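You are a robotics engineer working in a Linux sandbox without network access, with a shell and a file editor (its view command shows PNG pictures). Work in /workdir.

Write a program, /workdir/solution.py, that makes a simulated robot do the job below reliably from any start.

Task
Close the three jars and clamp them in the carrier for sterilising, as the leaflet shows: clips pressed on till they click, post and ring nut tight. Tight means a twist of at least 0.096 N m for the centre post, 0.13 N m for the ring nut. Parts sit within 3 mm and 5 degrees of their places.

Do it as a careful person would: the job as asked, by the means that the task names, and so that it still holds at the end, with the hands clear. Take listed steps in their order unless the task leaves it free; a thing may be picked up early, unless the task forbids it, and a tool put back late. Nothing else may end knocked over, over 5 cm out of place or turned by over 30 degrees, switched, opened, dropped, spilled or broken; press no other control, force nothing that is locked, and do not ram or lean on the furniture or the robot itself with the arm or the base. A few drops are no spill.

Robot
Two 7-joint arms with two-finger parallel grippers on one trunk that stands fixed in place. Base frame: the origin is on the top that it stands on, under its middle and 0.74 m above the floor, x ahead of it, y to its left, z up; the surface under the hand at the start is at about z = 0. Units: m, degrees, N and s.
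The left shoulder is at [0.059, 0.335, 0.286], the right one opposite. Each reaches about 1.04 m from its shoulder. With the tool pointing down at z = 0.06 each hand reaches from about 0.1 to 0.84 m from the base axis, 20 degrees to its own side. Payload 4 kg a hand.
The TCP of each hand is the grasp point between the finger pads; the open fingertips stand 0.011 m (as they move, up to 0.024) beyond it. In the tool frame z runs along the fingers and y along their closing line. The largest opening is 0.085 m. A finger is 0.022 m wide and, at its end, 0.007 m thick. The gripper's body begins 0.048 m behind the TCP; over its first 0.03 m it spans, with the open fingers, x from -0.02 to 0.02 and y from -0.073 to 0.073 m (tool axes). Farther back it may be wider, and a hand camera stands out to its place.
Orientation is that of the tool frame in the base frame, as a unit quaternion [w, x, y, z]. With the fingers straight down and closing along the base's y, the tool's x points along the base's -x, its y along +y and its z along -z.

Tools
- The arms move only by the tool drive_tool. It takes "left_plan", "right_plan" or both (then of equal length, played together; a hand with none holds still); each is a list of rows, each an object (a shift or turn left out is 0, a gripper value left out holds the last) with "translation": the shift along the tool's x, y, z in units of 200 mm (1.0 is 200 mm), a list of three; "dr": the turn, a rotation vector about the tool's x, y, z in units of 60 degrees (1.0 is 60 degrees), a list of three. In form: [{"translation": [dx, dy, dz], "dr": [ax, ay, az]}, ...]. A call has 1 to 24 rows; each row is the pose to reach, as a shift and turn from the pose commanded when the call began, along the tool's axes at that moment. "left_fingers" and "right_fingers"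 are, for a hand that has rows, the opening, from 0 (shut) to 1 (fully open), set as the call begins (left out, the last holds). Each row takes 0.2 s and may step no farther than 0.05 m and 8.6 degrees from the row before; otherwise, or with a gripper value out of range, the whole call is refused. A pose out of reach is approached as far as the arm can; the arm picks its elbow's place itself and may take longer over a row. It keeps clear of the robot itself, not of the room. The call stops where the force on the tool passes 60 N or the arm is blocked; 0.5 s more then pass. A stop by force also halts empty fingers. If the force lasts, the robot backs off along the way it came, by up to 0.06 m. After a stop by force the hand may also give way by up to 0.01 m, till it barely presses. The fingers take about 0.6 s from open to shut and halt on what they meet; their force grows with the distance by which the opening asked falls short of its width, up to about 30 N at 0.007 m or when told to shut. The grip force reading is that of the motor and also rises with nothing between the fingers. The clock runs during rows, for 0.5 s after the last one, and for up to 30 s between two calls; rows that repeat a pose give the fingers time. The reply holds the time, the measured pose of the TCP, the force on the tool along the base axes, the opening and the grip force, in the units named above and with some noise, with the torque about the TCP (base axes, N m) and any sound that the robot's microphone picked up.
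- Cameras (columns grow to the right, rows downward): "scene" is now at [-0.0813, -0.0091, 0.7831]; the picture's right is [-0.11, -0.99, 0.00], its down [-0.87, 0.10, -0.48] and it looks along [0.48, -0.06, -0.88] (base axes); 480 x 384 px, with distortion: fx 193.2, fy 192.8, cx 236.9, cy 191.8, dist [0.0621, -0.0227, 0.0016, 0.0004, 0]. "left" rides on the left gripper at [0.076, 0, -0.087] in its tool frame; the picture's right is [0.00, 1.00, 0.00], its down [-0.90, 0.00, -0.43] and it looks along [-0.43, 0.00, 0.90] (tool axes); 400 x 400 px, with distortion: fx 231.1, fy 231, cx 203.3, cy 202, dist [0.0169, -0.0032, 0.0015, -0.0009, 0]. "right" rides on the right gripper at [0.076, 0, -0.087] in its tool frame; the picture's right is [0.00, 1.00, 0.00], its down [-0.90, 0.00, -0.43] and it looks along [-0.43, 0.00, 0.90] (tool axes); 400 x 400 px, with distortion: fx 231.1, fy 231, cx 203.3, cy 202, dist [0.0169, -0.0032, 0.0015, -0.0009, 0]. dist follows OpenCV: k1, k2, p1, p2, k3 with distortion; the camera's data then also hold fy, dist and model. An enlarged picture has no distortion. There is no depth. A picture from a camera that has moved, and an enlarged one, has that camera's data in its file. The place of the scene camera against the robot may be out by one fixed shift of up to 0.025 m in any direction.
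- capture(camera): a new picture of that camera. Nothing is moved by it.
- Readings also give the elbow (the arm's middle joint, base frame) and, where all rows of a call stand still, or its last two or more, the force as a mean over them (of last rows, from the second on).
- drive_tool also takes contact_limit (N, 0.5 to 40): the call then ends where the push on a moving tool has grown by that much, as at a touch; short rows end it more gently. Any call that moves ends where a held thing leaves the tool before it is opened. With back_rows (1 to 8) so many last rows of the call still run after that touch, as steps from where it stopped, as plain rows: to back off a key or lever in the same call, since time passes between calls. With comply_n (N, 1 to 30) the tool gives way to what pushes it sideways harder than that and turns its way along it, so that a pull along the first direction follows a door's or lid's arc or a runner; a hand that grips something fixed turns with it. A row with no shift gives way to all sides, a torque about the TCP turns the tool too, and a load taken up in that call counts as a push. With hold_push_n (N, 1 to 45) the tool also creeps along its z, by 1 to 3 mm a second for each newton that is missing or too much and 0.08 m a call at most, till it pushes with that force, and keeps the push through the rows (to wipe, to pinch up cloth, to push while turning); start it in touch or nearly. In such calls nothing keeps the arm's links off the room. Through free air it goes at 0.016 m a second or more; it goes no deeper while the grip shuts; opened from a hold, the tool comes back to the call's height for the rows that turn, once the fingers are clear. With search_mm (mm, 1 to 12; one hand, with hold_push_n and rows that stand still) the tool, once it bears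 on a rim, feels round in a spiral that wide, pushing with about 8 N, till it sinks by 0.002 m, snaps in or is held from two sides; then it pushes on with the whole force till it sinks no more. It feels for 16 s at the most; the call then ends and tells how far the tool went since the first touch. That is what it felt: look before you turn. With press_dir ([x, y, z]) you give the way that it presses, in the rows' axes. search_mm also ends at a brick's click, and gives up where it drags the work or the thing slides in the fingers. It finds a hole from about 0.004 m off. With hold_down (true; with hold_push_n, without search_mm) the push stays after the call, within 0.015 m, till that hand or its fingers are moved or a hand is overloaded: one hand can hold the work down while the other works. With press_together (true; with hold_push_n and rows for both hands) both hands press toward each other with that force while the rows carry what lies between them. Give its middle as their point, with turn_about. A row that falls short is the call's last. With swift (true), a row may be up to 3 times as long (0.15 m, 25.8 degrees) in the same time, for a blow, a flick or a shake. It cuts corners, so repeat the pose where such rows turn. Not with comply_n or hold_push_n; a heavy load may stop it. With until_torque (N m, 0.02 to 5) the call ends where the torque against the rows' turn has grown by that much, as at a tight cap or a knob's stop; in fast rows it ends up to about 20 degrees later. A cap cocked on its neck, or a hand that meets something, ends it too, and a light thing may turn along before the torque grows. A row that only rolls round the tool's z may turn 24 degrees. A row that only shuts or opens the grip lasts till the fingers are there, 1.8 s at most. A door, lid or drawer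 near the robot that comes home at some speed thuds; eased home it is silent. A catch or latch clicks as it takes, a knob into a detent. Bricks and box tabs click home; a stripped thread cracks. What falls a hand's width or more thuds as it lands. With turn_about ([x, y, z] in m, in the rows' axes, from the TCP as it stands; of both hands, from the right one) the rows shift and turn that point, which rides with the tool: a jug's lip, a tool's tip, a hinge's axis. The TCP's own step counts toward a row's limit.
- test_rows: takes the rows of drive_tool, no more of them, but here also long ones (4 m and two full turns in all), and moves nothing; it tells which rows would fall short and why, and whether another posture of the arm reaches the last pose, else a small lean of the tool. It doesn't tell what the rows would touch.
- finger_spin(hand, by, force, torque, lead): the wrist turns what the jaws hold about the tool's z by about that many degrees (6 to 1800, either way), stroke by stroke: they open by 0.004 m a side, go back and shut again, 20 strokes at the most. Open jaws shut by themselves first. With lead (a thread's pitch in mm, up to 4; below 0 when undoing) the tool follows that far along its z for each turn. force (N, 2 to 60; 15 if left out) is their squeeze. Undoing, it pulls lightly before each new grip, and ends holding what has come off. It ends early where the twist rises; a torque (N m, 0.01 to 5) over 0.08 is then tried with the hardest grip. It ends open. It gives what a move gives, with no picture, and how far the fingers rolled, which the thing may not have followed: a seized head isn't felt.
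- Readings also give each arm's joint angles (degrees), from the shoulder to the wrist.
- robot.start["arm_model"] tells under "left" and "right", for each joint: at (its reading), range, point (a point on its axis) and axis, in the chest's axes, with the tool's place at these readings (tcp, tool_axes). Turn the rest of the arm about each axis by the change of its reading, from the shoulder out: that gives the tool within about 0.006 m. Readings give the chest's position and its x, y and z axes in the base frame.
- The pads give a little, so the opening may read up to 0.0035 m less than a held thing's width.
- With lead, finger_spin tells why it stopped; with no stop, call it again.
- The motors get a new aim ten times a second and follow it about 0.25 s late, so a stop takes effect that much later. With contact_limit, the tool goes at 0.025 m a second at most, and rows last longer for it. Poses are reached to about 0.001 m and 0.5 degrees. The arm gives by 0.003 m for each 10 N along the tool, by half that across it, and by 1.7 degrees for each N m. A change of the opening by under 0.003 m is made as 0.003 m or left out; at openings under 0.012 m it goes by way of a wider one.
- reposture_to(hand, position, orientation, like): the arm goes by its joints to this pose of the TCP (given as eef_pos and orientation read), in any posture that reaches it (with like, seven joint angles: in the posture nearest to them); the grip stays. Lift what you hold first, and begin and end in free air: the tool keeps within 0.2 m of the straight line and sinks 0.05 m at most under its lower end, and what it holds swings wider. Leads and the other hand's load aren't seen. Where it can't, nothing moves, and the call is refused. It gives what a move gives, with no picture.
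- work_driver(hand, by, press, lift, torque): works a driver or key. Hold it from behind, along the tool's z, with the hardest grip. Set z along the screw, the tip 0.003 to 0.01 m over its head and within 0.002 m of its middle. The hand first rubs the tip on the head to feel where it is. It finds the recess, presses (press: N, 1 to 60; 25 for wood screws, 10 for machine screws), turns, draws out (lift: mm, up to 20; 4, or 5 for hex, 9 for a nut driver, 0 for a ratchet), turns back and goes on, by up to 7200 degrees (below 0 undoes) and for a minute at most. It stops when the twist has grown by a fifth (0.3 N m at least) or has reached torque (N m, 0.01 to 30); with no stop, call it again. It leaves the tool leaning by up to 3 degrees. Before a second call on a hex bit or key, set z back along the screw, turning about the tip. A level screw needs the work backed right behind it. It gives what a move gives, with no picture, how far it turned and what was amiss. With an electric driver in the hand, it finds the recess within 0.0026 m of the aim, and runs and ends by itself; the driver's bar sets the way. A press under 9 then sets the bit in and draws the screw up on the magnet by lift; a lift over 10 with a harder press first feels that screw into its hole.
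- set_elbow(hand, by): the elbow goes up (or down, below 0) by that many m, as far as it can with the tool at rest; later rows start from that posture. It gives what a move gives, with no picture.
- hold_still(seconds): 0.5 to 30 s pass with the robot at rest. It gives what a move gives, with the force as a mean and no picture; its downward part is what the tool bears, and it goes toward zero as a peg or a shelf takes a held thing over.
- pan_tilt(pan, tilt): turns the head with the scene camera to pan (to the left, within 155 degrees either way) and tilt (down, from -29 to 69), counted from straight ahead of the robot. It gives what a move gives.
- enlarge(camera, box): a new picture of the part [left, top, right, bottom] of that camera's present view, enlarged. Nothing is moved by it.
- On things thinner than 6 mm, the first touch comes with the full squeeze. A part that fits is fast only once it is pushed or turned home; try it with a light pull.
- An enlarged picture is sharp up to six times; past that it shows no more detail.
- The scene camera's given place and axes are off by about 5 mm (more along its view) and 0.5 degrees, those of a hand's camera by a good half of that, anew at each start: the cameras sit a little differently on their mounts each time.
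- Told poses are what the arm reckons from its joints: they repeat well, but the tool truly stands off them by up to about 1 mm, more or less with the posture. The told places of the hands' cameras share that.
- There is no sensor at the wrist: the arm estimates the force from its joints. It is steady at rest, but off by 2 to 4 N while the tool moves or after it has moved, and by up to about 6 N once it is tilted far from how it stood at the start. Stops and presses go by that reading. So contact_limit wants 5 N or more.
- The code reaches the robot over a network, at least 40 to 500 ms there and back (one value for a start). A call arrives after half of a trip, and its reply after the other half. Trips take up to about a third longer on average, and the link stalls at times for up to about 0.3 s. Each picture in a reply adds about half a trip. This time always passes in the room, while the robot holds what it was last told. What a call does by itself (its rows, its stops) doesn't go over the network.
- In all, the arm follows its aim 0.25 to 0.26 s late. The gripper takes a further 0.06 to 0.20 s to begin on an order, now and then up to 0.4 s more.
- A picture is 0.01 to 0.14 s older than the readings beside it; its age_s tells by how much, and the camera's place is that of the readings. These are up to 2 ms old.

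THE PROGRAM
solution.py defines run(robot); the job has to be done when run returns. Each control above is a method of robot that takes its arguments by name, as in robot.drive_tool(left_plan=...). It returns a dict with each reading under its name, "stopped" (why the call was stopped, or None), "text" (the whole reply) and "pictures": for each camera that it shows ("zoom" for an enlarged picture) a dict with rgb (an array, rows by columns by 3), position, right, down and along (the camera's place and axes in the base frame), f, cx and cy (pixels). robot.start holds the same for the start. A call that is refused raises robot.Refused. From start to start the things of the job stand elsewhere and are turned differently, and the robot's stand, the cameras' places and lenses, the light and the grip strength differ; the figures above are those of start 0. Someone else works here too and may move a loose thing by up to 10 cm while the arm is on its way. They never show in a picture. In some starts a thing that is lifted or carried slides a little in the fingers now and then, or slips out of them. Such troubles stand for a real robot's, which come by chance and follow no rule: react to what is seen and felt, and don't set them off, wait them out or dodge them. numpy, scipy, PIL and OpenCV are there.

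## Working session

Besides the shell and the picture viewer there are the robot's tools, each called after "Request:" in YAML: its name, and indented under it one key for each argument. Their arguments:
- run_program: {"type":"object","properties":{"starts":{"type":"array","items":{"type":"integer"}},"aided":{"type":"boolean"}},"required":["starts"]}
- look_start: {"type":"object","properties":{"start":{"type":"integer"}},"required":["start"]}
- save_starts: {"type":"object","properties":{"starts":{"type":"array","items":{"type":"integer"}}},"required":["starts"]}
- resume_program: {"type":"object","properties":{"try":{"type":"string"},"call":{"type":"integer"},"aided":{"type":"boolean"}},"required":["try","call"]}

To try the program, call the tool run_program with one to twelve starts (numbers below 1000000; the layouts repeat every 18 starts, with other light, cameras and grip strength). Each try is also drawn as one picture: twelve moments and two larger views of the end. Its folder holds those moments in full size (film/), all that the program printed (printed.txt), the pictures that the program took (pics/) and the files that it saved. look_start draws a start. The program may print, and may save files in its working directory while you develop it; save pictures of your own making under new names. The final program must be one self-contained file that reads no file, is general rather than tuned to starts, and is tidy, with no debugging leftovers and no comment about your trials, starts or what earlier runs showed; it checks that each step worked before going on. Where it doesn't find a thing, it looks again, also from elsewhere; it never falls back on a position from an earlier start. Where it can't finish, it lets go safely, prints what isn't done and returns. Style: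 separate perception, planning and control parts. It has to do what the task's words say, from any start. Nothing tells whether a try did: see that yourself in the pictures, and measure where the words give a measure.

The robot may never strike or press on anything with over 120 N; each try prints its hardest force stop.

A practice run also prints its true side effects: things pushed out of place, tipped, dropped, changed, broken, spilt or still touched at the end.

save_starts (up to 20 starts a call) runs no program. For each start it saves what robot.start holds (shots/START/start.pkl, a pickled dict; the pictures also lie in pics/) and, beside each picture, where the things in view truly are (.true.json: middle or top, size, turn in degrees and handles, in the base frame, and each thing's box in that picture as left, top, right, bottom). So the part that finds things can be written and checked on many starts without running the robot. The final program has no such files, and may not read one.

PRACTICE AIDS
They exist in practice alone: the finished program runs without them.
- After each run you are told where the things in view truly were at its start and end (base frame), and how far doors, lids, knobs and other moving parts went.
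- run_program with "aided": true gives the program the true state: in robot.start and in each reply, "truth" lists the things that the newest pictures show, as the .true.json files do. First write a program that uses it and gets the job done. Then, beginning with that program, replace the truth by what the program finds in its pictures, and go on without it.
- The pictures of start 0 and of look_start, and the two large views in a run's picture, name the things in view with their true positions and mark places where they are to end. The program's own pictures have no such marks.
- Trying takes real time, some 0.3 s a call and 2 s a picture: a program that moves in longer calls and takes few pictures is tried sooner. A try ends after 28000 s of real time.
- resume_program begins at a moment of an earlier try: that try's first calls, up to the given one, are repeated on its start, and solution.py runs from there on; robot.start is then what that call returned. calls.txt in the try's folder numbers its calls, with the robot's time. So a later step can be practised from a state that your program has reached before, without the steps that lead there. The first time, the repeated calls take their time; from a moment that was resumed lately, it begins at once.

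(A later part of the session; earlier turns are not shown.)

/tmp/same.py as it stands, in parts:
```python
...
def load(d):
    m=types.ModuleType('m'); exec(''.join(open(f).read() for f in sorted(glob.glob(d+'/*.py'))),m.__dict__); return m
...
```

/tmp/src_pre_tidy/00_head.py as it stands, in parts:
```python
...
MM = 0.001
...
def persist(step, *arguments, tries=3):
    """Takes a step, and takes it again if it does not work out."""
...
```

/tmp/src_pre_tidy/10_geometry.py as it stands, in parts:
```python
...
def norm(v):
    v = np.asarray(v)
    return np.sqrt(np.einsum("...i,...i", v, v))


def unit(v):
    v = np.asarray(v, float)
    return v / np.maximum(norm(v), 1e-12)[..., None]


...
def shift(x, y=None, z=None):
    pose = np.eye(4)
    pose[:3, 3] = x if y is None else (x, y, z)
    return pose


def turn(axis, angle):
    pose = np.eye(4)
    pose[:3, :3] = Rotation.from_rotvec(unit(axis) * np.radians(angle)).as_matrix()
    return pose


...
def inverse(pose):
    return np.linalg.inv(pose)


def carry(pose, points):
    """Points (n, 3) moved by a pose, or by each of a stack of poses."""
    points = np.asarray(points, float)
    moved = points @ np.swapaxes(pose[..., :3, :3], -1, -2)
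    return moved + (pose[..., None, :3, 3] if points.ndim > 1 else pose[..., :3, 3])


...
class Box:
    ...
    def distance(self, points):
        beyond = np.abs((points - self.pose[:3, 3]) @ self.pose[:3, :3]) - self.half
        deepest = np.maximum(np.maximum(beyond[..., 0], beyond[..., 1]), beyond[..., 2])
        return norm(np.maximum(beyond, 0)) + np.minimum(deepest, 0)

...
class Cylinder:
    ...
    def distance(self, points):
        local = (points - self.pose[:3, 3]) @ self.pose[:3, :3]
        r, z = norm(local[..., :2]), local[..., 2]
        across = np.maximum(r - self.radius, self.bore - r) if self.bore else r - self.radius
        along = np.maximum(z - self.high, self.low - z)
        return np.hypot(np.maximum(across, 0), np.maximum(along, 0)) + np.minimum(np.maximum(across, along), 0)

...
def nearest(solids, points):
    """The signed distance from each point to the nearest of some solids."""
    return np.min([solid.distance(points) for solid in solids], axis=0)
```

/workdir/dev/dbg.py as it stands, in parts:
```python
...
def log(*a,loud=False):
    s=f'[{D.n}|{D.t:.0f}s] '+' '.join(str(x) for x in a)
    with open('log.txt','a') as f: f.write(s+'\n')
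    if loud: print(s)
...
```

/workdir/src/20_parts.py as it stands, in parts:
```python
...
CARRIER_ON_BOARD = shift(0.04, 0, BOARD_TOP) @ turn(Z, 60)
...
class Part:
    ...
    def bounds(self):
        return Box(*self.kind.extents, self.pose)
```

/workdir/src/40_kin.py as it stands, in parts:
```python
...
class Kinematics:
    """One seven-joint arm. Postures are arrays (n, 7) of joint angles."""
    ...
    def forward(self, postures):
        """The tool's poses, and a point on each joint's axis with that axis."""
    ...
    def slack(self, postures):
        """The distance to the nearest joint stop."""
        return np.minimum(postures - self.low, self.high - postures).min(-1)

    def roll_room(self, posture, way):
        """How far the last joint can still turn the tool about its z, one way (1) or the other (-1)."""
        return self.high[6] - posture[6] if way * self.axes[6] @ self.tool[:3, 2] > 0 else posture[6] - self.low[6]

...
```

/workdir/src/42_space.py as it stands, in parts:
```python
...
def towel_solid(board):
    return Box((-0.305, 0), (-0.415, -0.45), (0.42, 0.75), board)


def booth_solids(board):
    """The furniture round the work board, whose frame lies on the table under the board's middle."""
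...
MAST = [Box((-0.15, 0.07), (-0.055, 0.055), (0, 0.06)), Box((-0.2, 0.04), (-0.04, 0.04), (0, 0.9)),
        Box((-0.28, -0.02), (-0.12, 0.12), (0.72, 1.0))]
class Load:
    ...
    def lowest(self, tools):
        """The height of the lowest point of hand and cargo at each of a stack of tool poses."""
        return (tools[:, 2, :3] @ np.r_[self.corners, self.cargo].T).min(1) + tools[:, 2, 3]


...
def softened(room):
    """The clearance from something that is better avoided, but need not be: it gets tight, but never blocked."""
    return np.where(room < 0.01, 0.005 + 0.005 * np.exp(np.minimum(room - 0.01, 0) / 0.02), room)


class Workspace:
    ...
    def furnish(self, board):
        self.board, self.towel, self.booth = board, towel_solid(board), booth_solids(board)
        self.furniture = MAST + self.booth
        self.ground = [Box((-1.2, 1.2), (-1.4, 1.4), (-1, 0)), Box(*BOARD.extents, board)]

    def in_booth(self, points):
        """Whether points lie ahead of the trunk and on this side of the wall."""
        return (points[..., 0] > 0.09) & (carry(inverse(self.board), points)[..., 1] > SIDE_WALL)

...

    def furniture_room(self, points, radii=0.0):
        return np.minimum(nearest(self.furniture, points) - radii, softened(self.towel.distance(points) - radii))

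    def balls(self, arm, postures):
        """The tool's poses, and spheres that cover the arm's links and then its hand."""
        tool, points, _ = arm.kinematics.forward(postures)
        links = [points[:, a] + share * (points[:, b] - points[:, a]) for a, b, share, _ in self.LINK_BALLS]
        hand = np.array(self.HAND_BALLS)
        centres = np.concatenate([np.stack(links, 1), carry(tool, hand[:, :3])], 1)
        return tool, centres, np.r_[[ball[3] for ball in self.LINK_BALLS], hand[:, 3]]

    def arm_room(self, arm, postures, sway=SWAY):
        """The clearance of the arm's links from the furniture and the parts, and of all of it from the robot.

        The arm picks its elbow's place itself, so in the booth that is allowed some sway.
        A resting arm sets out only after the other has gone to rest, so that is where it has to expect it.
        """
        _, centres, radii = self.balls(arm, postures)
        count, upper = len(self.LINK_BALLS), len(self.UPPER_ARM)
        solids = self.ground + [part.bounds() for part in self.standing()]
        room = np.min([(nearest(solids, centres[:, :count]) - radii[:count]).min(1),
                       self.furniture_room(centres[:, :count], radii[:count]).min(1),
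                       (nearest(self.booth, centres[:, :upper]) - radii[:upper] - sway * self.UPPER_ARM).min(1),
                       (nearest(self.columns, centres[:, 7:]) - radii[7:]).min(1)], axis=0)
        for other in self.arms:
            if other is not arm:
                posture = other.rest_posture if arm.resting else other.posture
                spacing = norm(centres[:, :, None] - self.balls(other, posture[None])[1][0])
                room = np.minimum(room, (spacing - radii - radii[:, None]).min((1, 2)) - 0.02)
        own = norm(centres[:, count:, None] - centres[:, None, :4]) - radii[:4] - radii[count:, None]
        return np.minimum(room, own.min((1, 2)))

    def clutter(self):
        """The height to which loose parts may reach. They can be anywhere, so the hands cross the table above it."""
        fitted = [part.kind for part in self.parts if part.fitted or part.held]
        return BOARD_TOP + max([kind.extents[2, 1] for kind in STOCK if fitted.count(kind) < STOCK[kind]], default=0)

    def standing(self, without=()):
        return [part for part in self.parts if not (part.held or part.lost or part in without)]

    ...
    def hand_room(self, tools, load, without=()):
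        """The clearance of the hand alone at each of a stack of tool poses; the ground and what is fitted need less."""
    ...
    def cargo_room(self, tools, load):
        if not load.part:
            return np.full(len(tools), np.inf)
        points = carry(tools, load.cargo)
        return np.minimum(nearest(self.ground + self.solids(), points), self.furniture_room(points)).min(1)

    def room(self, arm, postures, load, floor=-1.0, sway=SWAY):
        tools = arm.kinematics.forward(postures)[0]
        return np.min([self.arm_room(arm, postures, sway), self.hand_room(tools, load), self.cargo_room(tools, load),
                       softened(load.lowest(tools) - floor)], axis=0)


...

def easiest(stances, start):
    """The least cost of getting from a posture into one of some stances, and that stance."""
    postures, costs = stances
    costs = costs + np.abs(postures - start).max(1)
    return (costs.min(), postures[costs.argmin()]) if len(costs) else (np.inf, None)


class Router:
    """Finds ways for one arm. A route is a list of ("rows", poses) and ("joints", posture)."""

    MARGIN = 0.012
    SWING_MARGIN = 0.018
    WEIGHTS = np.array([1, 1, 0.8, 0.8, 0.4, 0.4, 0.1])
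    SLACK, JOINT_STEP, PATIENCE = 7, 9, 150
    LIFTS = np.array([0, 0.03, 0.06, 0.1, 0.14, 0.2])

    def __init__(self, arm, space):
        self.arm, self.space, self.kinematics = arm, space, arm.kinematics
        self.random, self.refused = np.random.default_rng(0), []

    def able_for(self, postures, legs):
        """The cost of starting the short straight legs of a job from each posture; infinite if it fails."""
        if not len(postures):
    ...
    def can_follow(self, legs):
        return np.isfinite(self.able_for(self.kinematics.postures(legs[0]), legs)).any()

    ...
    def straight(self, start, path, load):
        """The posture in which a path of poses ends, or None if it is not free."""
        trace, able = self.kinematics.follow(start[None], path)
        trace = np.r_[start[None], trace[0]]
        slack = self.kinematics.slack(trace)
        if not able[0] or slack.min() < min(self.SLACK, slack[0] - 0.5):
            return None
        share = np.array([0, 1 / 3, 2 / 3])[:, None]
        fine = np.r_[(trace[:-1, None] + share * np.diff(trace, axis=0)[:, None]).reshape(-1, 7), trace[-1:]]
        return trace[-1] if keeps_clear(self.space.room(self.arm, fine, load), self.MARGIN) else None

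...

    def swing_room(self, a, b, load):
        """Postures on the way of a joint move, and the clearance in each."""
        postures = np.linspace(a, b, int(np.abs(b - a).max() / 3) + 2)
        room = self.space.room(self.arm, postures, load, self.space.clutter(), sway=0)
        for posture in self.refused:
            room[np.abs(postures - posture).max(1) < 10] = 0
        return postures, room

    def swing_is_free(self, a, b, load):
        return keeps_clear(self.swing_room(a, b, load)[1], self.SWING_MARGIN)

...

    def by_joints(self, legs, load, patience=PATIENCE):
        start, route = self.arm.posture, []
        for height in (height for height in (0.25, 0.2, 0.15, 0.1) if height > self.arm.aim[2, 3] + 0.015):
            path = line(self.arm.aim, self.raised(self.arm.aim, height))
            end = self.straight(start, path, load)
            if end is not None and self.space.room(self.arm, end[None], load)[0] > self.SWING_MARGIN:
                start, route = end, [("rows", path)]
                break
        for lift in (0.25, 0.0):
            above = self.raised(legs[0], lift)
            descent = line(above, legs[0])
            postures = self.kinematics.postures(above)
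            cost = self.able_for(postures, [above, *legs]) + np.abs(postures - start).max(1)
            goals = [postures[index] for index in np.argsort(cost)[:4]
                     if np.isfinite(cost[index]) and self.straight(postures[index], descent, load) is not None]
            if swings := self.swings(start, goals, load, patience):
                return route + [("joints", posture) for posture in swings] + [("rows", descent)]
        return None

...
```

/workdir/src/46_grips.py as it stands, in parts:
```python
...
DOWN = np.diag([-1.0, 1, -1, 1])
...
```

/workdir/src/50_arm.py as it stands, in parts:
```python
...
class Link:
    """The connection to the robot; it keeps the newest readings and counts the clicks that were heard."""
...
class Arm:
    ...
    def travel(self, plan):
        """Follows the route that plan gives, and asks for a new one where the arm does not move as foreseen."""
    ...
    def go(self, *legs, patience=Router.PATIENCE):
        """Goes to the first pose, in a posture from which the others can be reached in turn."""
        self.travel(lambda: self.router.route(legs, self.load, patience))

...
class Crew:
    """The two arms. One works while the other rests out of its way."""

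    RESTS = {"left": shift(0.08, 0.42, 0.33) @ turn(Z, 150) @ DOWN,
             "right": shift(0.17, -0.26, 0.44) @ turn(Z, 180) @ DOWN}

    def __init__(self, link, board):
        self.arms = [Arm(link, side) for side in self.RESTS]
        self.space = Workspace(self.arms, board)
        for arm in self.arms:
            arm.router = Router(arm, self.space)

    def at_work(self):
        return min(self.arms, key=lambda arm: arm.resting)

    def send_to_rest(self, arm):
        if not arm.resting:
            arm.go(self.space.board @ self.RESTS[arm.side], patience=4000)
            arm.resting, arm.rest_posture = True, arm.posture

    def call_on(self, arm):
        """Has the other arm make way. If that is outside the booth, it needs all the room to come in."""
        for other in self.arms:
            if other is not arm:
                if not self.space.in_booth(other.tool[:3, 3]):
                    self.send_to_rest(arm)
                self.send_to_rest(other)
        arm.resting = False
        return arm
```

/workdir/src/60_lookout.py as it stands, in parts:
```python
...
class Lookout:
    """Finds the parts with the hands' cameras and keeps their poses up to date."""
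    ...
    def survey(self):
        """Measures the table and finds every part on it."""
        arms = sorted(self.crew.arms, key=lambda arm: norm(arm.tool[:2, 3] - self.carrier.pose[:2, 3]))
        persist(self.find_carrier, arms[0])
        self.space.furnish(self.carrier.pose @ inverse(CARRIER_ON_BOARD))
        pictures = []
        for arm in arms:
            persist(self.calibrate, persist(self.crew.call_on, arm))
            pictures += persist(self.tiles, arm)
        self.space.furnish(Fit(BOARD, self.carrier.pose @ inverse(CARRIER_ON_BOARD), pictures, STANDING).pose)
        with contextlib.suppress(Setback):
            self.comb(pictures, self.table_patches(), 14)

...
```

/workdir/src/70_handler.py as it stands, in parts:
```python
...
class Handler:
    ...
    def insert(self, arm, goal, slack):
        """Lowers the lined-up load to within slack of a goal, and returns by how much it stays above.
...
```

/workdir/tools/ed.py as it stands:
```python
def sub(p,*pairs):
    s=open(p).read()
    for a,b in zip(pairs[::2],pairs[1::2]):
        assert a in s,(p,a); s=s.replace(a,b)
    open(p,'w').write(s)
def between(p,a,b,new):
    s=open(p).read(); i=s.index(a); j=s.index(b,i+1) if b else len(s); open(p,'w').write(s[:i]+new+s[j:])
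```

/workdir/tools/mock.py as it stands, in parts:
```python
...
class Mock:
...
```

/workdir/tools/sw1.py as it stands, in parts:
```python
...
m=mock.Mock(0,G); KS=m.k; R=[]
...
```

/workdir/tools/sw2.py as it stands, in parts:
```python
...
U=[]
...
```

```bash
cd /workdir/tools && export OMP_NUM_THREADS=1 && cat > sw4.py <<'E'
from sw2 import *
S=np.array([58.7,335.2,285.9]); old=pickle.load(open('/tmp/repos.pkl','rb'))
for r in old:
    if r['stopped']: continue
    k=KS[r['h']]; s=np.array([1,1 if r['h']=='left' else -1,1])
    if k.slack(r['like'])<16: continue
    T,p,_=k.forward(r['like'][None]); r['e'],r['w'],r['t']=p[0,3]*s*1e3,p[0,5]*s*1e3,T[0,:3,3]*s*1e3; r['e1']=k.forward(r['q1'][None])[1][0,3]*s*1e3; U.append(r)
E_,W_,T_,Q_=(np.array([r[n] for r in U]) for n in('e','w','t','like')); el=np.array([r['el'] for r in U]); y=el>30
def gini(v,y):
    o=np.argsort(v); c=np.cumsum(y[o]); k=np.arange(1,len(y)); l=c[:-1]; r=c[-1]-l; m=len(y)-k
    g=l*(k-l)/k+r*(m-r)/m; i=g.argmin(); return round(float(g[i]),1),round(float(v[o][i]),2),(int(l[i]),int(k[i])),(int(r[i]),int(m[i]))
if __name__=='__main__':
    print(len(U),y.sum()); out=[]
    for b in (0,0.25,0.5,0.75,1):
        P=W_+b*(T_-W_); u=unit(P-S); v=E_-S; o=v-(v*u).sum(1)[:,None]*u
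        for dx in np.arange(-1,1.01,0.125):
            for dy in np.arange(-1,1.01,0.125):
                d=unit(np.array([dx,dy,1])); dp=unit(d-(u@d)[:,None]*u)
                for name,f in (('cos',(unit(o)*dp).sum(1)),('dot',o@d),('udot',unit(o)@d),('chord',-norm(o)*norm(unit(o)-dp)),('sag',(o*dp).sum(1)-norm(o))):
                    out.append((gini(f,y),name,b,float(dx),float(dy)))
    for o in sorted(out)[:10]: print(o)
    for n in ('cos','dot','udot','chord','sag'): print(min(o for o in out if o[1]==n))
E
python3 sw4.py
```

```text
1817 107
((60.4, 0.16, (93, 186), (14, 1631)), 'udot', 0.75, 0.125, 0.0)
((60.4, 0.22, (93, 186), (14, 1631)), 'udot', 0.75, 0.0, 0.125)
((60.8, 0.14, (89, 172), (18, 1645)), 'udot', 1, 0.125, 0.0)
((61.0, -224.88, (79, 137), (28, 1680)), 'sag', 0.5, 0.0, 0.0)
((61.1, 0.21, (94, 193), (13, 1624)), 'udot', 0.5, 0.0, 0.125)
((61.5, -235.94, (77, 132), (30, 1685)), 'sag', 0.75, 0.0, 0.0)
((61.6, 0.13, (90, 179), (17, 1638)), 'udot', 0.5, 0.125, 0.0)
((61.8, 0.28, (94, 196), (13, 1621)), 'udot', 1, 0.0, 0.125)
((62.1, 0.11, (82, 151), (25, 1666)), 'cos', 0.5, 0.0, 0.0)
((62.1, 0.15, (90, 181), (17, 1636)), 'cos', 0.5, 0.125, 0.0)
((62.1, 0.11, (82, 151), (25, 1666)), 'cos', 0.5, 0.0, 0.0)
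((62.3, 41.63, (94, 198), (13, 1619)), 'dot', 0.75, 0.125, 0.0)
((60.4, 0.16, (93, 186), (14, 1631)), 'udot', 0.75, 0.125, 0.0)
((72.0, -303.51, (87, 218), (20, 1599)), 'chord', 0.5, 0.125, 0.0)
((61.0, -224.88, (79, 137), (28, 1680)), 'sag', 0.5, 0.0, 0.0)
```

```bash
cd /workdir/tools && export OMP_NUM_THREADS=1 && cp -r ../src /tmp/src_pre_droop && cat ed.py && python3 - <<'E'
from ed import *
sub('42_space.py','''    def furniture_room(self, points, radii=0.0):
        return np.minimum(nearest(self.furniture, points) - radii, softened(self.towel.distance(points) - radii))
''','''    def booth_room(self, points, radii=0.0):
        return np.minimum(nearest(self.booth, points) - radii, softened(self.towel.distance(points) - radii))

    def furniture_room(self, points):
        return np.minimum(self.booth_room(points), nearest(MAST, points))
''')
E
grep -n "furniture" ../src/* | cut -c1-150
```

```text
def sub(p,*pairs):
    s=open(p).read()
    for a,b in zip(pairs[::2],pairs[1::2]):
        assert a in s,(p,a); s=s.replace(a,b)
    open(p,'w').write(s)
def between(p,a,b,new):
    s=open(p).read(); i=s.index(a); j=s.index(b,i+1) if b else len(s); open(p,'w').write(s[:i]+new+s[j:])
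../src/42_space.py:37:    """The furniture round the work board, whose frame lies on the table under the board's middle."""
../src/42_space.py:111:        self.furniture = MAST + self.booth
../src/42_space.py:148:    def furniture_room(self, points, radii=0.0):
../src/42_space.py:149:        return np.minimum(nearest(self.furniture, points) - radii, softened(self.towel.distance(points) - radii))
../src/42_space.py:160:        """The clearance of the arm's links from the furniture and the parts, and of all of it from the robot.
../src/42_space.py:169:                       self.furniture_room(centres[:, :count], radii[:count]).min(1),
../src/42_space.py:194:        room = np.minimum(self.furniture_room(corners) - 2 * MM, nearest(self.ground, corners) + 2 * MM).min(1)
../src/42_space.py:209:        return np.minimum(nearest(self.ground + self.solids(), points), self.furniture_room(points)).min(1)
../src/48_moves.py:183:        return nearest(self.space.ground + self.space.furniture, turned).min() > -3 * MM and arm.router.can_follow(way)
../src/48_moves.py:199:        room = np.minimum(room, self.space.furniture_room(spots) - 0.04) - part.kind.radius
../src/60_lookout.py:138:        room = np.minimum(nearest(self.space.solids() + self.space.columns, points), self.space.furniture_room(points))
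../src/60_lookout.py:145:        places = [place for place in places if self.space.in_booth(place) and self.space.furniture_room(place) > 0.01]Traceback (most recent call last):
  File "<stdin>", line 2, in <module>
  File "/workdir/tools/ed.py", line 2, in sub
    s=open(p).read()
      ~~~~^^^
FileNotFoundError: [Errno 2] No such file or directory: '42_space.py'
```

```bash
cd /workdir/tools && export OMP_NUM_THREADS=1 && python3 - <<'E'
from ed import *
P='/workdir/src/42_space.py'
sub(P,'''    def furniture_room(self, points, radii=0.0):
        return np.minimum(nearest(self.furniture, points) - radii, softened(self.towel.distance(points) - radii))
''','''    def booth_room(self, points, radii=0.0):
        return np.minimum(nearest(self.booth, points) - radii, softened(self.towel.distance(points) - radii))

    def furniture_room(self, points):
        return np.minimum(self.booth_room(points), nearest(MAST, points))
''','''        self.furniture = MAST + self.booth
''','')
between(P,'    def arm_room(','    def clutter(','''    def link_room(self, centres, radii, sway):
        """The clearance of an arm's links from the booth and the parts. The elbow's place is unsure by some sway."""
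        count, upper = len(self.LINK_BALLS), len(self.UPPER_ARM)
        solids = self.ground + [part.bounds() for part in self.standing()]
        return np.min([(nearest(solids, centres[:, :count]) - radii[:count]).min(1),
                       self.booth_room(centres[:, :count], radii[:count]).min(1),
                       (nearest(self.booth, centres[:, :upper]) - radii[:upper] - sway * self.UPPER_ARM).min(1)], 0)

    def body_room(self, arm, centres, radii):
        """The clearance of an arm from the robot itself.

        A resting arm sets out only after the other has gone to rest, so that is where it has to expect it.
        """
        count, other = len(self.LINK_BALLS), next(other for other in self.arms if other is not arm)
        others = self.balls(other, (other.rest_posture if arm.resting else other.posture)[None])[1][0]
        apart = norm(centres[:, :, None] - others) - radii - radii[:, None] - 0.02
        own = norm(centres[:, count:, None] - centres[:, None, :4]) - radii[:4] - radii[count:, None]
        return np.min([apart.min((1, 2)), own.min((1, 2)), (nearest(MAST, centres[:, :count]) - radii[:count]).min(1),
                       (nearest(self.columns, centres[:, 7:]) - radii[7:]).min(1)], 0)

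    def arm_room(self, arm, postures):
        _, centres, radii = self.balls(arm, postures)
        return np.minimum(self.link_room(centres, radii, self.SWAY), self.body_room(arm, centres, radii))

''')
between(P,'    def room(self','def easiest','''    def rooms(self, arm, postures, load, floor=-1.0, sway=SWAY):
        """Two rows of clearances for an arm with its load: from the things around, and from the robot itself."""
        tools, centres, radii = self.balls(arm, postures)
        around = np.min([self.link_room(centres, radii, sway), self.hand_room(tools, load),
                         self.cargo_room(tools, load), softened(load.lowest(tools) - floor)], 0)
        return np.array([around, self.body_room(arm, centres, radii)])


def keeps_margin(room, margin):
    """Whether a way keeps a margin. It may begin or end with less, if it gets no worse than there."""
    if room.min() >= margin:
        return True
    tight = np.flatnonzero(room < margin)
    lead = tight[tight == np.arange(len(tight))]
    tail = tight[tight == len(room) - len(tight) + np.arange(len(tight))]
    return len(np.union1d(lead, tail)) == len(tight) and all(
        room[run].min() > min(room[end], room[-1]) - 2 * MM for run, end in ((lead, 0), (tail, -1)) if len(run))


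def keeps_clear(rooms, margin):
    return all(keeps_margin(room, margin) for room in rooms)


''')
sub(P,'keeps_clear(self.space.room(self.arm, fine','keeps_clear(self.space.rooms(self.arm, fine',
'self.space.room(self.arm, end[None], load)[0] > self','self.space.rooms(self.arm, end[None], load).min() > self',
'swing_room(','swing_rooms(')
between(P,'    def swing_rooms(','    def swing_is_free','''    def swing_rooms(self, a, b, load):
        """Postures on the way of a joint move, and the clearances in each. The arm would not hold a drooping one."""
        postures = np.linspace(a, b, int(np.abs(b - a).max() / 3) + 2)
        rooms = self.space.rooms(self.arm, postures, load, self.space.clutter(), sway=0)
        rooms[1] = np.minimum(rooms[1], np.where(self.kinematics.droops(postures), self.MARGIN, np.inf))
        for posture in self.refused:
            rooms[1, np.abs(postures - posture).max(1) < 10] = 0
        return postures, rooms

''')
sub(P,'''        postures, room = self.swing_rooms(a, b, load)
        tight = np.flatnonzero(room < min(room[0] - 0.5 * MM, self.SWING_MARGIN))
        good = np.flatnonzero(room[:tight[0] if len(tight) else None] > self.SWING_MARGIN + 2 * MM)
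''','''        postures, rooms = self.swing_rooms(a, b, load)
        tight = np.flatnonzero((rooms < np.minimum(rooms[:, :1] - 0.5 * MM, self.SWING_MARGIN)).any(0))
        good = np.flatnonzero(rooms.min(0)[:tight[0] if len(tight) else None] > self.SWING_MARGIN + 2 * MM)
''')
sub('/workdir/src/48_moves.py','''        return nearest(self.space.ground + self.space.furniture, turned).min() > -3 * MM and arm.router.can_follow(way)
''','''        room = nearest(self.space.ground + self.space.booth + MAST, turned).min()
        return room > -3 * MM and arm.router.can_follow(way)
''')
sub('/workdir/src/40_kin.py','''    def roll_room(''','''    def droops(self, postures):
        """Whether a bent elbow hangs beside or under the line from the shoulder to the tool."""
        tool, points, _ = self.forward(postures)
        reach, upper = unit(tool[:, :3, 3] - self.shoulder), points[:, 3] - self.shoulder
        aside = upper - (upper * reach).sum(1, keepdims=True) * reach
        return (unit(aside)[:, 2] < 0.27) & (postures[:, 3] > 48)

    def roll_room(''')
E
sed -n 175,186p ../src/48_moves.py; cd .. && ./build.sh && cd tools && cat > entry.py <<'E'
"""Routes for the right arm's way in, for several seeds."""
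from plancheck import *
np.set_printoptions(precision=0,suppress=True,linewidth=200)
if os.environ.get('NODROOP'): Kinematics.droops=lambda s,p:np.zeros(len(p),bool)
for s in map(int,sys.argv[1:]):
    for seed in range(int(os.environ.get('SEEDS',3))):
        m=mock.Mock(s,G); board=pickle.load(open('/workdir/tools/boards.pkl','rb'))[s%18]
        crew=Crew(Link(m),board); lo=Lookout(crew); sp=crew.space; L,R_=crew.arms; R_.router.random=np.random.default_rng(seed)
        if sp.in_booth(R_.tool[:3,3]): print(s,'inside'); break
        crew.send_to_rest(L); t=time.time(); c=m.calls; q0=R_.posture; W=[]; sw=R_.swing
        R_.swing=lambda p:(W.append(p),sw(p))[1]
        try: crew.send_to_rest(R_); out='ok'
        except Setback as e: out=str(e)
        print(s,seed,out,'droop0',R_.kinematics.droops(q0[None])[0],'cpu %.0f calls %d'%(time.time()-t,m.calls-c),q0 if seed==0 else '',*([w.astype(int) for w in W] if os.environ.get('V') else []),flush=True)
E
timeout 560 python3 entry.py 3 22 57 65 72 74 75 | sed 's/  */ /g;s/\[ /[/g'
```

```text
        """The tool's poses as it comes from above the clutter, takes a part and lifts it."""
        tool = part.pose @ grip.approach
        height = self.space.clutter() + 5 * MM - empty_hand(grip.opening).lowest(backed_off(tool)[None])[0]
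        return [lifted(backed_off(tool), max(height, 0)), backed_off(tool), tool, lifted(tool, 0.03)]

    def can_take(self, arm, part, grip, way):
        """Whether the arm can go all the way, and the part has room to turn in line with the fingers."""
        turned = carry(way[2] @ inverse(grip.pose), part.kind.outline)
        room = nearest(self.space.ground + self.space.booth + MAST, turned).min()
        return room > -3 * MM and arm.router.can_follow(way)

    def moves(self, arm, part, grips, goals, seat=None, leads_on=lambda index: True):
3 0 ok droop0 False cpu 10 calls 20 [68. -54. 64. 104. 48. 102. 175.]
3 1 ok droop0 False cpu 10 calls 21 
3 2 ok droop0 False cpu 17 calls 12 
22 0 there is no free way for the right arm droop0 False cpu 48 calls 0 [-104. 45. -96. 110. 46. 81. 175.]
22 1 there is no free way for the right arm droop0 False cpu 48 calls 0 
22 2 there is no free way for the right arm droop0 False cpu 48 calls 0 
57 0 there is no free way for the right arm droop0 False cpu 49 calls 0 [-96. 45. -74. 88. 44. 80. -160.]
57 1 there is no free way for the right arm droop0 False cpu 50 calls 0 
57 2 ok droop0 False cpu 34 calls 23 Traceback (most recent call last):
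  File "/workdir/tools/entry.py", line 7, in <module>
    m=mock.Mock(s,G); board=pickle.load(open('/workdir/tools/boards.pkl','rb'))[s%18]
  File "/workdir/tools/mock.py", line 7, in __init__
    s.G=G; s.start=pickle.load(open(f'/workdir/shots/{start}/start.pkl','rb')); s.t=0; s.verbose=verbose; s.calls=0
                               ~~~~^^^^^^^^^^^^^^^^^^^^^^^^^^^^^^^^^^^^^^^^^^
FileNotFoundError: [Errno 2] No such file or directory: '/workdir/shots/65/start.pkl'
```

```bash
cd /workdir/tools && export OMP_NUM_THREADS=1 && python3 - <<'E'
from ed import *
P='/workdir/src/50_arm.py'
between(P,'    def send_to_rest(',None,'''    def send_to_rest(self, arm):
        if not arm.resting:
            arm.go(self.space.board @ self.RESTS[arm.side], patience=Router.LONG_PATIENCE)
            arm.resting, arm.rest_posture = True, arm.posture

    def call_on(self, arm):
        """Has the other arm make way."""
        for other in self.arms:
            if other is not arm:
                self.send_to_rest(other)
        arm.resting = False
        return arm

    def bring_in(self, arm):
        """Brings an arm from beyond the side wall into the booth: round the back of the rail, then over the top."""
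        self.call_on(arm)
        for posture in self.WAY_IN:
            arm.travel(functools.partial(arm.router.into_posture, posture, arm.load))


''')
sub(P,'''turn(Z, 180) @ DOWN}
''','''turn(Z, 180) @ DOWN}
    WAY_IN = np.array([[0, -40, 0, 20, 0, 45, 0], [0, -40, 0, 95, 0, 90, 0]])
''')
P='/workdir/src/42_space.py'
sub(P,'SLACK, JOINT_STEP, PATIENCE = 7, 9, 150\n','SLACK, JOINT_STEP = 7, 9\n    PATIENCE, LONG_PATIENCE = 150, 4000\n',
'''    def by_joints(''','''    def into_posture(self, posture, load):
        swings = self.swings(self.arm.posture, [posture], load, self.LONG_PATIENCE)
        return swings and [("joints", between) for between in swings]

    def by_joints(''')
sub('/workdir/src/60_lookout.py','''inverse(CARRIER_ON_BOARD))
        pictures = []
''','''inverse(CARRIER_ON_BOARD))
        if not self.space.in_booth(arms[1].tool[:3, 3]):
            persist(self.crew.bring_in, arms[1])
        pictures = []
''')
sub('entry.py','try: crew.send_to_rest(R_);','try: crew.bring_in(R_); crew.send_to_rest(R_);',"R_.swing=lambda p:(W.append(p),sw(p))[1]","M=[]; R_.swing=lambda p:(W.append(p),M.append(R_.router.swing_rooms(R_.posture,p,R_.load)[1].min(1)*1e3),sw(p))[2]","q0 if seed==0 else '',","q0 if seed==0 else '',' '.join('%.0f/%.0f'%tuple(x) for x in M),")
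E
cd .. && ./build.sh && cd tools && python3 -c "
import pickle,numpy as np
B=pickle.load(open('boards.pkl','rb')); print(sorted(set(tuple(np.round(B[i][:2,3],2).tolist()) for i in range(18))))"; ls ../shots | tr '\n' ' '; timeout 560 python3 entry.py 3 22 57 72 74 75 | sed 's/  */ /g;s/\[ /[/g'
```

```text
[(0.31, -0.06), (0.31, -0.05), (0.32, -0.05), (0.36, -0.11), (0.36, -0.06), (0.36, -0.05), (0.37, -0.06), (0.37, -0.05)]
0 1 10 11 12 13 14 15 16 17 2 22 3 36 37 38 39 4 40 41 42 43 44 45 46 47 48 49 5 50 51 52 53 57 6 7 72 73 74 75 76 77 78 79 8 80 81 82 83 84 85 86 87 88 89 9 93 94 3 0 ok droop0 False cpu 11 calls 20 [68. -54. 64. 104. 48. 102. 175.] 8/88 20/111 27/45 21/45 21/82 30/152 24/238 30/265 24/228 25/73 30/141
3 1 ok droop0 False cpu 11 calls 20 8/88 30/156 29/152 23/68 19/64 18/33 29/30
3 2 ok droop0 False cpu 11 calls 14 8/88 18/250 25/195 30/152 20/138 20/213 30/273 20/71 20/65
22 0 ok droop0 False cpu 13 calls 33 [-104. 45. -96. 110. 46. 81. 175.] 5/52 21/52 30/60 30/23 21/21 30/30 30/100 18/108 24/41 20/31 20/86 27/86
22 1 ok droop0 False cpu 22 calls 31 5/117 21/97 18/90 19/60 30/19 30/20 18/152 30/152 30/90 30/121 21/21 20/124 20/154 18/154
22 2 there is no free way for the right arm droop0 False cpu 24 calls 0 
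57 0 ok droop0 False cpu 15 calls 26 [-96. 45. -74. 88. 44. 80. -160.] 6/161 22/161 23/23 22/23 22/48 30/82 30/82 30/70 30/177 27/28 30/28
57 1 ok droop0 False cpu 4 calls 23 6/139 30/139 29/19 29/19 30/90 30/91 30/138 30/154 26/69 30/93
57 2 ok droop0 False cpu 12 calls 30 6/206 20/222 25/176 22/129 30/35 30/96 30/121 24/42 30/64 30/134 30/144 18/62
72 0 ok droop0 False cpu 30 calls 40 [-102. 47. -109. 98. 44. 98. 173.] 6/104 18/102 25/181 19/72 30/37 30/23 19/33 22/25 24/25 26/23 30/87 30/90 26/135 21/75 20/156 20/158 21/174
72 1 ok droop0 False cpu 12 calls 30 6/103 26/103 19/63 24/51 30/51 30/52 30/137 30/282 20/235 27/152 26/90 30/136 30/143 20/89 20/150 30/175
72 2 there is no free way for the right arm droop0 False cpu 26 calls 0 
74 0 there is no free way for the right arm droop0 False cpu 26 calls 0 [-104. 46. -109. 97. 43. 98. 176.] 
74 1 ok droop0 False cpu 12 calls 26 6/104 22/76 19/75 30/75 30/114 19/40 30/28 20/152 22/261 30/166 30/159 20/107 18/158 21/154
74 2 ok droop0 False cpu 40 calls 33 6/106 20/169 27/53 30/50 25/73 20/92 28/97 20/71 27/112 30/126 21/51 20/96 22/41 30/29 20/21 20/48 30/48
75 0 ok droop0 False cpu 28 calls 27 [-107. 53. -118. 94. 48. 109. 175.] 4/82 26/227 26/171 25/126 30/68 30/27 30/29 30/102 30/91 30/156 20/44 30/43 28/19
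75 1 ok droop0 False cpu 10 calls 25 4/82 30/124 21/62 27/28 30/26 30/131 23/146 24/60 23/24 30/40
75 2 ok droop0 False cpu 13 calls 29 4/82 30/266 24/123 30/46 21/45 23/56 23/48 21/26 20/35 24/113 24/152 30/167 22/68
```

```bash
cd /workdir/tools && export OMP_NUM_THREADS=1 && cat > gates.py <<'E'
from plancheck import *
np.set_printoptions(precision=0,suppress=True,linewidth=200)
B=[shift(x,y,0) for x,y in ((0.315,-0.055),(0.365,-0.055),(0.365,-0.105),(0.315,-0.005))]
m=mock.Mock(72,G); crew=Crew(Link(m),B[0]); sp=crew.space; L,A=crew.arms; crew.send_to_rest(L); k=A.kinematics
def edge(a,b):
    P=np.linspace(a,b,40); out=[]
    for b_ in B:
        sp.furnish(b_); T,c,r=sp.balls(A,P)
        out.append(min((nearest(sp.booth+[sp.towel],c[:,:11])-r[:11]).min(),nearest(sp.booth+[sp.towel],carry(T,A.load.corners)).min()))
    return np.array(out)*1e3,round(min(sp.body_room(A,c,r).min(),nearest(MAST,carry(T,A.load.corners)).min())*1e3),'low %.0f'%(A.load.lowest(T).min()*1e3),'droop',int(k.droops(P).sum())
def show(W):
    for a,b in zip(W,W[1:]): print(np.array(b),*edge(np.array(a,float),np.array(b,float)),'tcp',k.forward(np.array([b],float))[0][0,:3,3]*1e3)
    print()
if __name__=='__main__':
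    q=[-102,47,-109,98,44,98,173]
    show([q,[-160,50,0,45,0,50,0],[-160,30,0,45,0,50,0],[-160,0,0,45,0,45,0],[0,0,160,45,0,45,0],[0,-40,160,20,0,45,0],[0,-40,0,20,0,45,0],[0,-40,0,95,0,90,0]])
    show([[-160,0,0,45,0,45,0],[0,0,-160,45,0,45,0]])
E
python3 gates.py| sed 's/  */ /g;s/\[ /[/g'
```

```text
[-160 50 0 45 0 50 0] [-49. -20. -33. -53.] 104 low 179 droop 0 tcp [-703. -609. 275.]
[-160 30 0 45 0 50 0] [-35. -34. 8. -38.] 213 low 260 droop 0 tcp [-661. -594. 554.]
[-160 0 0 45 0 45 0] [-63. -49. -2. -76.] 148 low 538 droop 0 tcp [-439. -513. 928.]
[0 0 160 45 0 45 0] [-62. -41. -5. -35.] 148 low 868 droop 0 tcp [-435. -536. 928.]
[0 -40 160 20 0 45 0] [-62. -41. -5. -62.] 157 low 659 droop 0 tcp [-760. -487. 703.]
[0 -40 0 20 0 45 0] [-60. -46. -25. -62.] 152 low 659 droop 0 tcp [-187. -329. 1184.]
[0 -40 0 95 0 90 0] [-70. -68. -68. -70.] 133 low 519 droop 8 tcp [225. -329. 535.]

[0 0 -160 45 0 45 0] [-80. -80. -73. -75.] -115 low 868 droop 0 tcp [-444. -172. 928.]
```

```bash
cd /workdir/tools && export OMP_NUM_THREADS=1 && cat > gates2.py <<'E'
from gates import *
seed=int(sys.argv[1]); rng=np.random.default_rng(seed); T_END=time.time()+float(sys.argv[2])
BO=[booth_solids(b) for b in (B[0],B[1])]; SOL=[s for b in BO for s in b]; TOW=[towel_solid(B[0]),towel_solid(B[1])]; LOW=k.low+14; HIGH=k.high-14
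corners=A.load.corners[ConvexHull(A.load.corners).vertices]
def ecost(a,b,first=False):
    P=np.linspace(a,b,int(np.abs(b-a)[:6].max()/5)+3); T,c,r=sp.balls(A,P); C=carry(T,corners)
    room=np.minimum((nearest(SOL,c)-r).min(1),nearest(SOL,C).min(1))
    tw=np.minimum((nearest(TOW,c)-r).min(1),nearest(TOW,C).min(1))
    body=np.minimum(sp.body_room(A,c,r),nearest(MAST,C).min(1)); low=C[...,2].min(1)-0.13
    room=np.min([room,body,low]+([] if first else [tw]),0)
    _,pts,_=k.forward(P); reach,up=unit(T[:,:3,3]-k.shoulder),pts[:,3]-k.shoulder; uz=unit(up-(up*reach).sum(1,keepdims=True)*reach)[:,2]
    dro=np.maximum(0,np.minimum((0.42-uz)*100,P[:,3]-40))
    L=np.abs(b-a)[:6].max()+0.2*np.abs(b-a).sum()
    return np.exp(-np.maximum(room,-0.05)/0.02).mean()*(L+20)+np.maximum(0,-room-0.05).sum()*1e4+(dro**2).mean()*0.03*(L+20)/30+first*np.maximum(0,0.03-tw).mean()*300+0.012*L
START=np.array([-102,47,-109,98,44,98,173.]); END=np.array([20,0,0,100,0,80,100.])
inits=[[[-160,55,-40,70,20,60,120],[-160,45,40,50,0,50,100],[-160,10,40,40,0,45,100],[-20,-20,150,25,0,45,100],[0,-45,60,20,0,45,100],[0,-45,0,50,0,95,100],[0,-50,0,105,0,95,100]],
       [[-160,55,-40,70,20,60,120],[-160,45,40,50,0,50,100],[-160,10,40,40,0,45,100],[-90,-5,90,35,0,45,100],[0,-35,120,20,0,45,100],[0,-50,0,30,0,95,100],[0,-50,0,110,0,95,100]],
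       [[-160,55,-40,70,20,60,120],[-160,45,40,70,0,50,100],[-160,10,40,120,0,60,100],[-120,0,120,130,0,50,100],[-100,0,160,130,0,50,100],[-40,0,100,130,0,50,100],[0,0,50,125,0,55,100]],
       [[-160,55,-40,70,20,60,120],[-160,45,40,50,0,50,100],[-160,35,100,20,0,45,100],[-160,35,155,25,0,90,100],[-160,45,155,100,0,95,100],[-150,10,155,110,0,70,100],[-60,0,70,110,0,70,100]]]
W=np.array([START,*inits[seed%4],END],float); E_=[ecost(a,b,i==0) for i,(a,b) in enumerate(zip(W,W[1:]))]
while time.time()<T_END:
    i=rng.integers(1,len(W)-1); n=rng.choice([1,1,2]); j=min(i+n,len(W)-1); V=W.copy()
    d=rng.normal(0,rng.choice([3,8,20]),7)*(rng.uniform(size=7)<0.45); V[i:j]=np.clip(V[i:j]+d,LOW,HIGH)
    F=[ecost(V[e],V[e+1],e==0) for e in range(i-1,j)]
    if sum(F)<sum(E_[i-1:j])-0.02*np.log(rng.uniform()): W=V; E_[i-1:j]=F
print(seed,'cost %.1f'%sum(E_),np.round(E_,1).tolist()); print(W[1:-1].round().astype(int).tolist()); show(W.round())
E
(python3 gates2.py 0 130; python3 gates2.py 2 130) > /tmp/g_a.txt & (python3 gates2.py 1 130; python3 gates2.py 3 130) > /tmp/g_b.txt; wait; cat /tmp/g_a.txt /tmp/g_b.txt | sed 's/  */ /g;s/\[ /[/g;s/\. / /g'
```

```text
0 cost 89.6 [23.7, 4.9, 19.5, 13.5, 3.2, 2.0, 15.7, 7.2]
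[[-161, 66, -109, 38, 44, 93, 161], [-161, 60, 32, 34, -3, -8, 130], [-161, 0, 33, 61, -3, -8, 130], [-28, -18, 136, 48, -3, 9, 128], [-14, -99, 44, 23, -46, 56, 117], [-1, -53, -3, 42, 0, 103, 100], [-6, -24, -13, 101, 0, 82, 100]]
[-161 66 -109 38 44 93 161.] [-49 -20 -33 -51.] 104 low 305 droop 0 tcp [-288 -866 429.]
[-161 60 32 34 -3 -8 130.] [89 109 132 54.] 208 low 216 droop 0 tcp [-908 -486 532.]
[-161 0 33 61 -3 -8 130.] [14 14 58 -26.] 68 low 407 droop 0 tcp [-453 -203 1045.]
[-28 -18 136 48 -3 9 128.] [42 63 110 -1.] 66 low 789 droop 0 tcp [-619 -383 940.]
[-14 -99 44 23 -46 56 117.] [72 87 134 26.] 77 low 255 droop 0 tcp [-794 -236 548.]
[-1 -53 -3 42 -0 103 100.] [75 86 107 36.] 83 low 255 droop 0 tcp [-27 -307 836.]
[-6 -24 -13 101 0 82 100.] [34 50 50 27.] 68 low 419 droop 12 tcp [302 -288 447.]
[20 0 0 100 0 80 100.] [30 41 91 -12.] 132 low 331 droop 0 tcp [350 -223 342.]

2 cost 1182.0 [23.2, 4.4, 24.1, 4.6, 2.6, 57.7, 1053.1, 12.2]
[[-161, 72, -107, 40, 43, 99, 160], [-161, 54, 7, 44, -42, 91, 97], [-161, -18, 24, 111, -39, 90, 96], [-115, -18, 68, 119, -8, 67, 91], [-84, -9, 97, 112, 0, 58, 88], [-34, -24, 47, 121, 1, 59, 88], [10, -4, 3, 127, 1, 59, 88]]
[-161 72 -107 40 43 99 160.] [-49 -20 -33 -51.] 104 low 304 droop 0 tcp [-276 -840 352.]
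[-161 54 7 44 -42 91 97.] [80 102 116 46.] 184 low 206 droop 0 tcp [-482 -686 243.]
[-161 -18 24 111 -39 90 96.] [14 14 57 -27.] 101 low 224 droop 0 tcp [-131 -495 450.]
[-115 -18 68 119 -8 67 91.] [56 70 98 7.] 76 low 279 droop 0 tcp [-199 -369 294.]
[-84 -9 97 112 0 58 88.] [65 94 134 23.] 74 low 259 droop 0 tcp [-297 -339 279.]
[-34 -24 47 121 1 59 88.] [-29 -4 -25 -26.] 47 low 259 droop 0 tcp [107 -607 317.]
[10 -4 3 127 1 59 88.] [-75 -75 -79 -75.] 60 low 212 droop 0 tcp [283 -306 225.]
[20 0 0 100 0 80 100.] [30 48 98 -12.] 81 low 212 droop 0 tcp [350 -223 342.]

1 cost 88.2 [24.4, 5.0, 19.8, 9.6, 2.4, 2.5, 16.6, 7.8]
[[-161, 73, -95, 39, 42, 62, 161], [-161, 48, 25, 48, -11, -1, 107], [-161, -7, 25, 52, -11, -1, 107], [-46, -14, 120, 51, -9, 5, 105], [-16, -38, 104, 24, -5, 3, 104], [-9, -79, 14, 16, 0, 97, 99], [-8, -26, -17, 89, 0, 97, 100]]
[-161 73 -95 39 42 62 161.] [-49 -20 -33 -51.] 104 low 296 droop 0 tcp [-418 -969 351.]
[-161 48 25 48 -11 -1 107.] [72 72 91 41.] 252 low 220 droop 0 tcp [-862 -441 535.]
[-161 -7 25 52 -11 -1 107.] [14 14 57 -31.] 86 low 459 droop 0 tcp [-334 -246 1143.]
[-46 -14 120 51 -9 5 105.] [47 57 104 -3.] 61 low 822 droop 0 tcp [-558 -343 997.]
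[-16 -38 104 24 -5 3 104.] [70 98 137 27.] 67 low 794 droop 0 tcp [-637 -417 1029.]
[-9 -79 14 16 0 97 99.] [89 104 152 41.] 110 low 487 droop 0 tcp [-469 -336 757.]
[-8 -26 -17 89 0 97 100.] [33 47 47 27.] 66 low 481 droop 10 tcp [257 -274 509.]
[20 0 0 100 0 80 100.] [30 41 91 -12.] 111 low 331 droop 0 tcp [350 -223 342.]

3 cost 1291.5 [22.0, 2.2, 3.7, 1.8, 27.2, 16.8, 35.9, 1182.0]
[[-161, 73, -108, 78, 47, 98, 161], [-161, 70, -60, 16, 15, 35, 159], [-161, 73, 95, 16, 26, 35, 157], [-161, 75, 152, 23, 14, 91, 137], [-161, -14, 161, 112, 34, 89, 115], [-131, 11, 148, 131, 10, 73, 101], [-60, -16, 80, 106, 0, 80, 101]]
[-161 73 -108 78 47 98 161.] [-49 -20 -33 -51.] 104 low 229 droop 0 tcp [-102 -753 264.]
[-161 70 -60 16 15 35 159.] [98 119 155 67.] 151 low 227 droop 0 tcp [-737 -869 422.]
[-161 73 95 16 26 35 157.] [98 119 155 67.] 258 low 231 droop 0 tcp [-851 -311 643.]
[-161 75 152 23 14 91 137.] [82 123 151 55.] 243 low 454 droop 0 tcp [-431 -347 805.]
[-161 -14 161 112 34 89 115.] [23 23 38 -18.] 24 low 244 droop 6 tcp [320 -319 288.]
[-131 11 148 131 10 73 101.] [7 7 57 -43.] 9 low 217 droop 0 tcp [114 -208 244.]
[-60 -16 80 106 -0 80 101.] [7 7 36 -43.] 7 low 217 droop 0 tcp [-153 -511 327.]
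[20 0 0 100 0 80 100.] [-76 -76 -75 -78.] 52 low 314 droop 0 tcp [350 -223 342.]
```

```bash
cd /workdir/tools && export OMP_NUM_THREADS=1 && cat > /tmp/g3.py <<'E'
import sys; sys.path.insert(0,'/workdir/tools')
from gates import *
q=[-102,47,-109,98,44,98,173]
show([q,[-165,65,-90,45,30,70,130],[-165,58,30,40,0,25,100],[-165,-6,30,58,0,25,100],[-35,-16,135,48,0,25,100],[-10,-60,50,20,0,50,100],[-3,-55,0,42,0,100,100],[-5,-25,-12,100,0,85,100]])
show([q,[-165,62,30,35,0,25,100]])
show([[68,-54,64,104,48,102,175],[-10,-60,50,20,0,50,100]])
show([[68,-54,64,104,48,102,175],[10,-70,80,35,30,70,130],[-3,-55,0,42,0,100,100]])
show([[-35,-16,135,48,0,25,100],[0,-55,110,20,0,50,100],[0,-55,0,35,0,100,100],[0,-30,0,100,0,90,100],[20,-10,0,110,0,80,100]])
E
python3 /tmp/g3.py | sed 's/  */ /g;s/\[ /[/g;s/\. / /g'
```

```text
[-165 65 -90 45 30 70 130] [-49 -20 -33 -51.] 104 low 305 droop 0 tcp [-347 -919 394.]
[-165 58 30 40 0 25 100] [93 112 148 56.] 250 low 144 droop 0 tcp [-869 -328 346.]
[-165 -6 30 58 0 25 100] [25 25 71 -18.] 23 low 292 droop 0 tcp [-435 -165 960.]
[-35 -16 135 48 0 25 100] [42 55 101 -8.] 23 low 792 droop 0 tcp [-617 -338 878.]
[-10 -60 50 20 0 50 100] [51 92 105 24.] 73 low 679 droop 0 tcp [-564 -533 927.]
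[-3 -55 0 42 0 100 100] [-20 -20 -17 -45.] 91 low 679 droop 0 tcp [-46 -323 849.]
[-5 -25 -12 100 0 85 100] [37 53 53 15.] 79 low 426 droop 13 tcp [288 -290 454.]

[-165 62 30 35 0 25 100] [-49 -20 -33 -51.] 104 low 84 droop 0 tcp [-888 -351 328.]

[-10 -60 50 20 0 50 100] [-37 -4 -1 -30.] 89 low 285 droop 5 tcp [-564 -533 927.]

[10 -70 80 35 30 70 130] [-37 -4 -1 -30.] 89 low 285 droop 0 tcp [-449 -903 448.]
[-3 -55 0 42 0 100 100] [-47 -59 -40 -50.] 91 low 383 droop 0 tcp [-46 -323 849.]

[0 -55 110 20 0 50 100] [71 94 138 30.] 82 low 587 droop 0 tcp [-684 -721 655.]
[0 -55 0 35 0 100 100] [-58 -42 -20 -44.] 104 low 587 droop 0 tcp [-87 -329 876.]
[0 -30 0 100 0 90 100] [36 36 55 -14.] 104 low 439 droop 13 tcp [251 -329 467.]
[20 -10 0 110 0 80 100] [25 25 75 -24.] 104 low 325 droop 0 tcp [282 -248 336.]
```

```bash
cd /workdir/tools && export OMP_NUM_THREADS=1 && cat > /tmp/g3.py <<'E'
import sys; sys.path.insert(0,'/workdir/tools')
from gates import *
q=[-102,47,-109,98,44,98,173]
show([q,[-165,65,-90,45,30,70,130],[-165,50,25,40,0,25,100],[-165,-6,25,55,0,25,100],[-35,-16,135,48,0,25,100],[-10,-80,100,25,0,40,100],[-5,-75,0,25,0,90,100],[-5,-25,-12,100,0,90,100]])
show([[68,-54,64,104,48,102,175],[-10,-80,100,25,0,40,100]])
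show([[-5,-75,0,25,0,90,100],[-5,-50,0,60,0,100,100],[-5,-20,-12,105,0,85,100]])
show([[-10,-80,100,25,0,40,100],[-5,-70,0,30,0,100,100],[-5,-25,-15,105,0,95,100]])
E
python3 /tmp/g3.py | sed 's/  */ /g;s/\[ /[/g;s/\. / /g'
```

```text
[-165 65 -90 45 30 70 130] [-49 -20 -33 -51.] 104 low 305 droop 0 tcp [-347 -919 394.]
[-165 50 25 40 0 25 100] [85 88 110 47.] 247 low 209 droop 0 tcp [-854 -364 456.]
[-165 -6 25 55 0 25 100] [25 25 71 -18.] 59 low 394 droop 0 tcp [-430 -215 991.]
[-35 -16 135 48 0 25 100] [42 55 101 -8.] 43 low 792 droop 0 tcp [-617 -338 878.]
[-10 -80 100 25 0 40 100] [71 97 141 34.] 67 low 316 droop 0 tcp [-834 -600 373.]
[-5 -75 0 25 0 90 100] [83 126 151 60.] 135 low 316 droop 0 tcp [-386 -290 834.]
[-5 -25 -12 100 0 90 100] [45 60 60 26.] 59 low 422 droop 12 tcp [262 -293 446.]

[-10 -80 100 25 0 40 100] [-37 -4 -1 -30.] 89 low 284 droop 0 tcp [-834 -600 373.]

[-5 -50 0 60 0 100 100] [72 75 92 27.] 73 low 573 droop 14 tcp [83 -331 760.]
[-5 -20 -12 105 0 85 100] [43 54 57 -1.] 95 low 381 droop 10 tcp [279 -296 401.]

[-5 -70 0 30 0 100 100] [5 42 73 -19.] 84 low 316 droop 0 tcp [-268 -300 825.]
[-5 -25 -15 105 0 95 100] [58 73 74 26.] 57 low 394 droop 13 tcp [214 -291 409.]
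```

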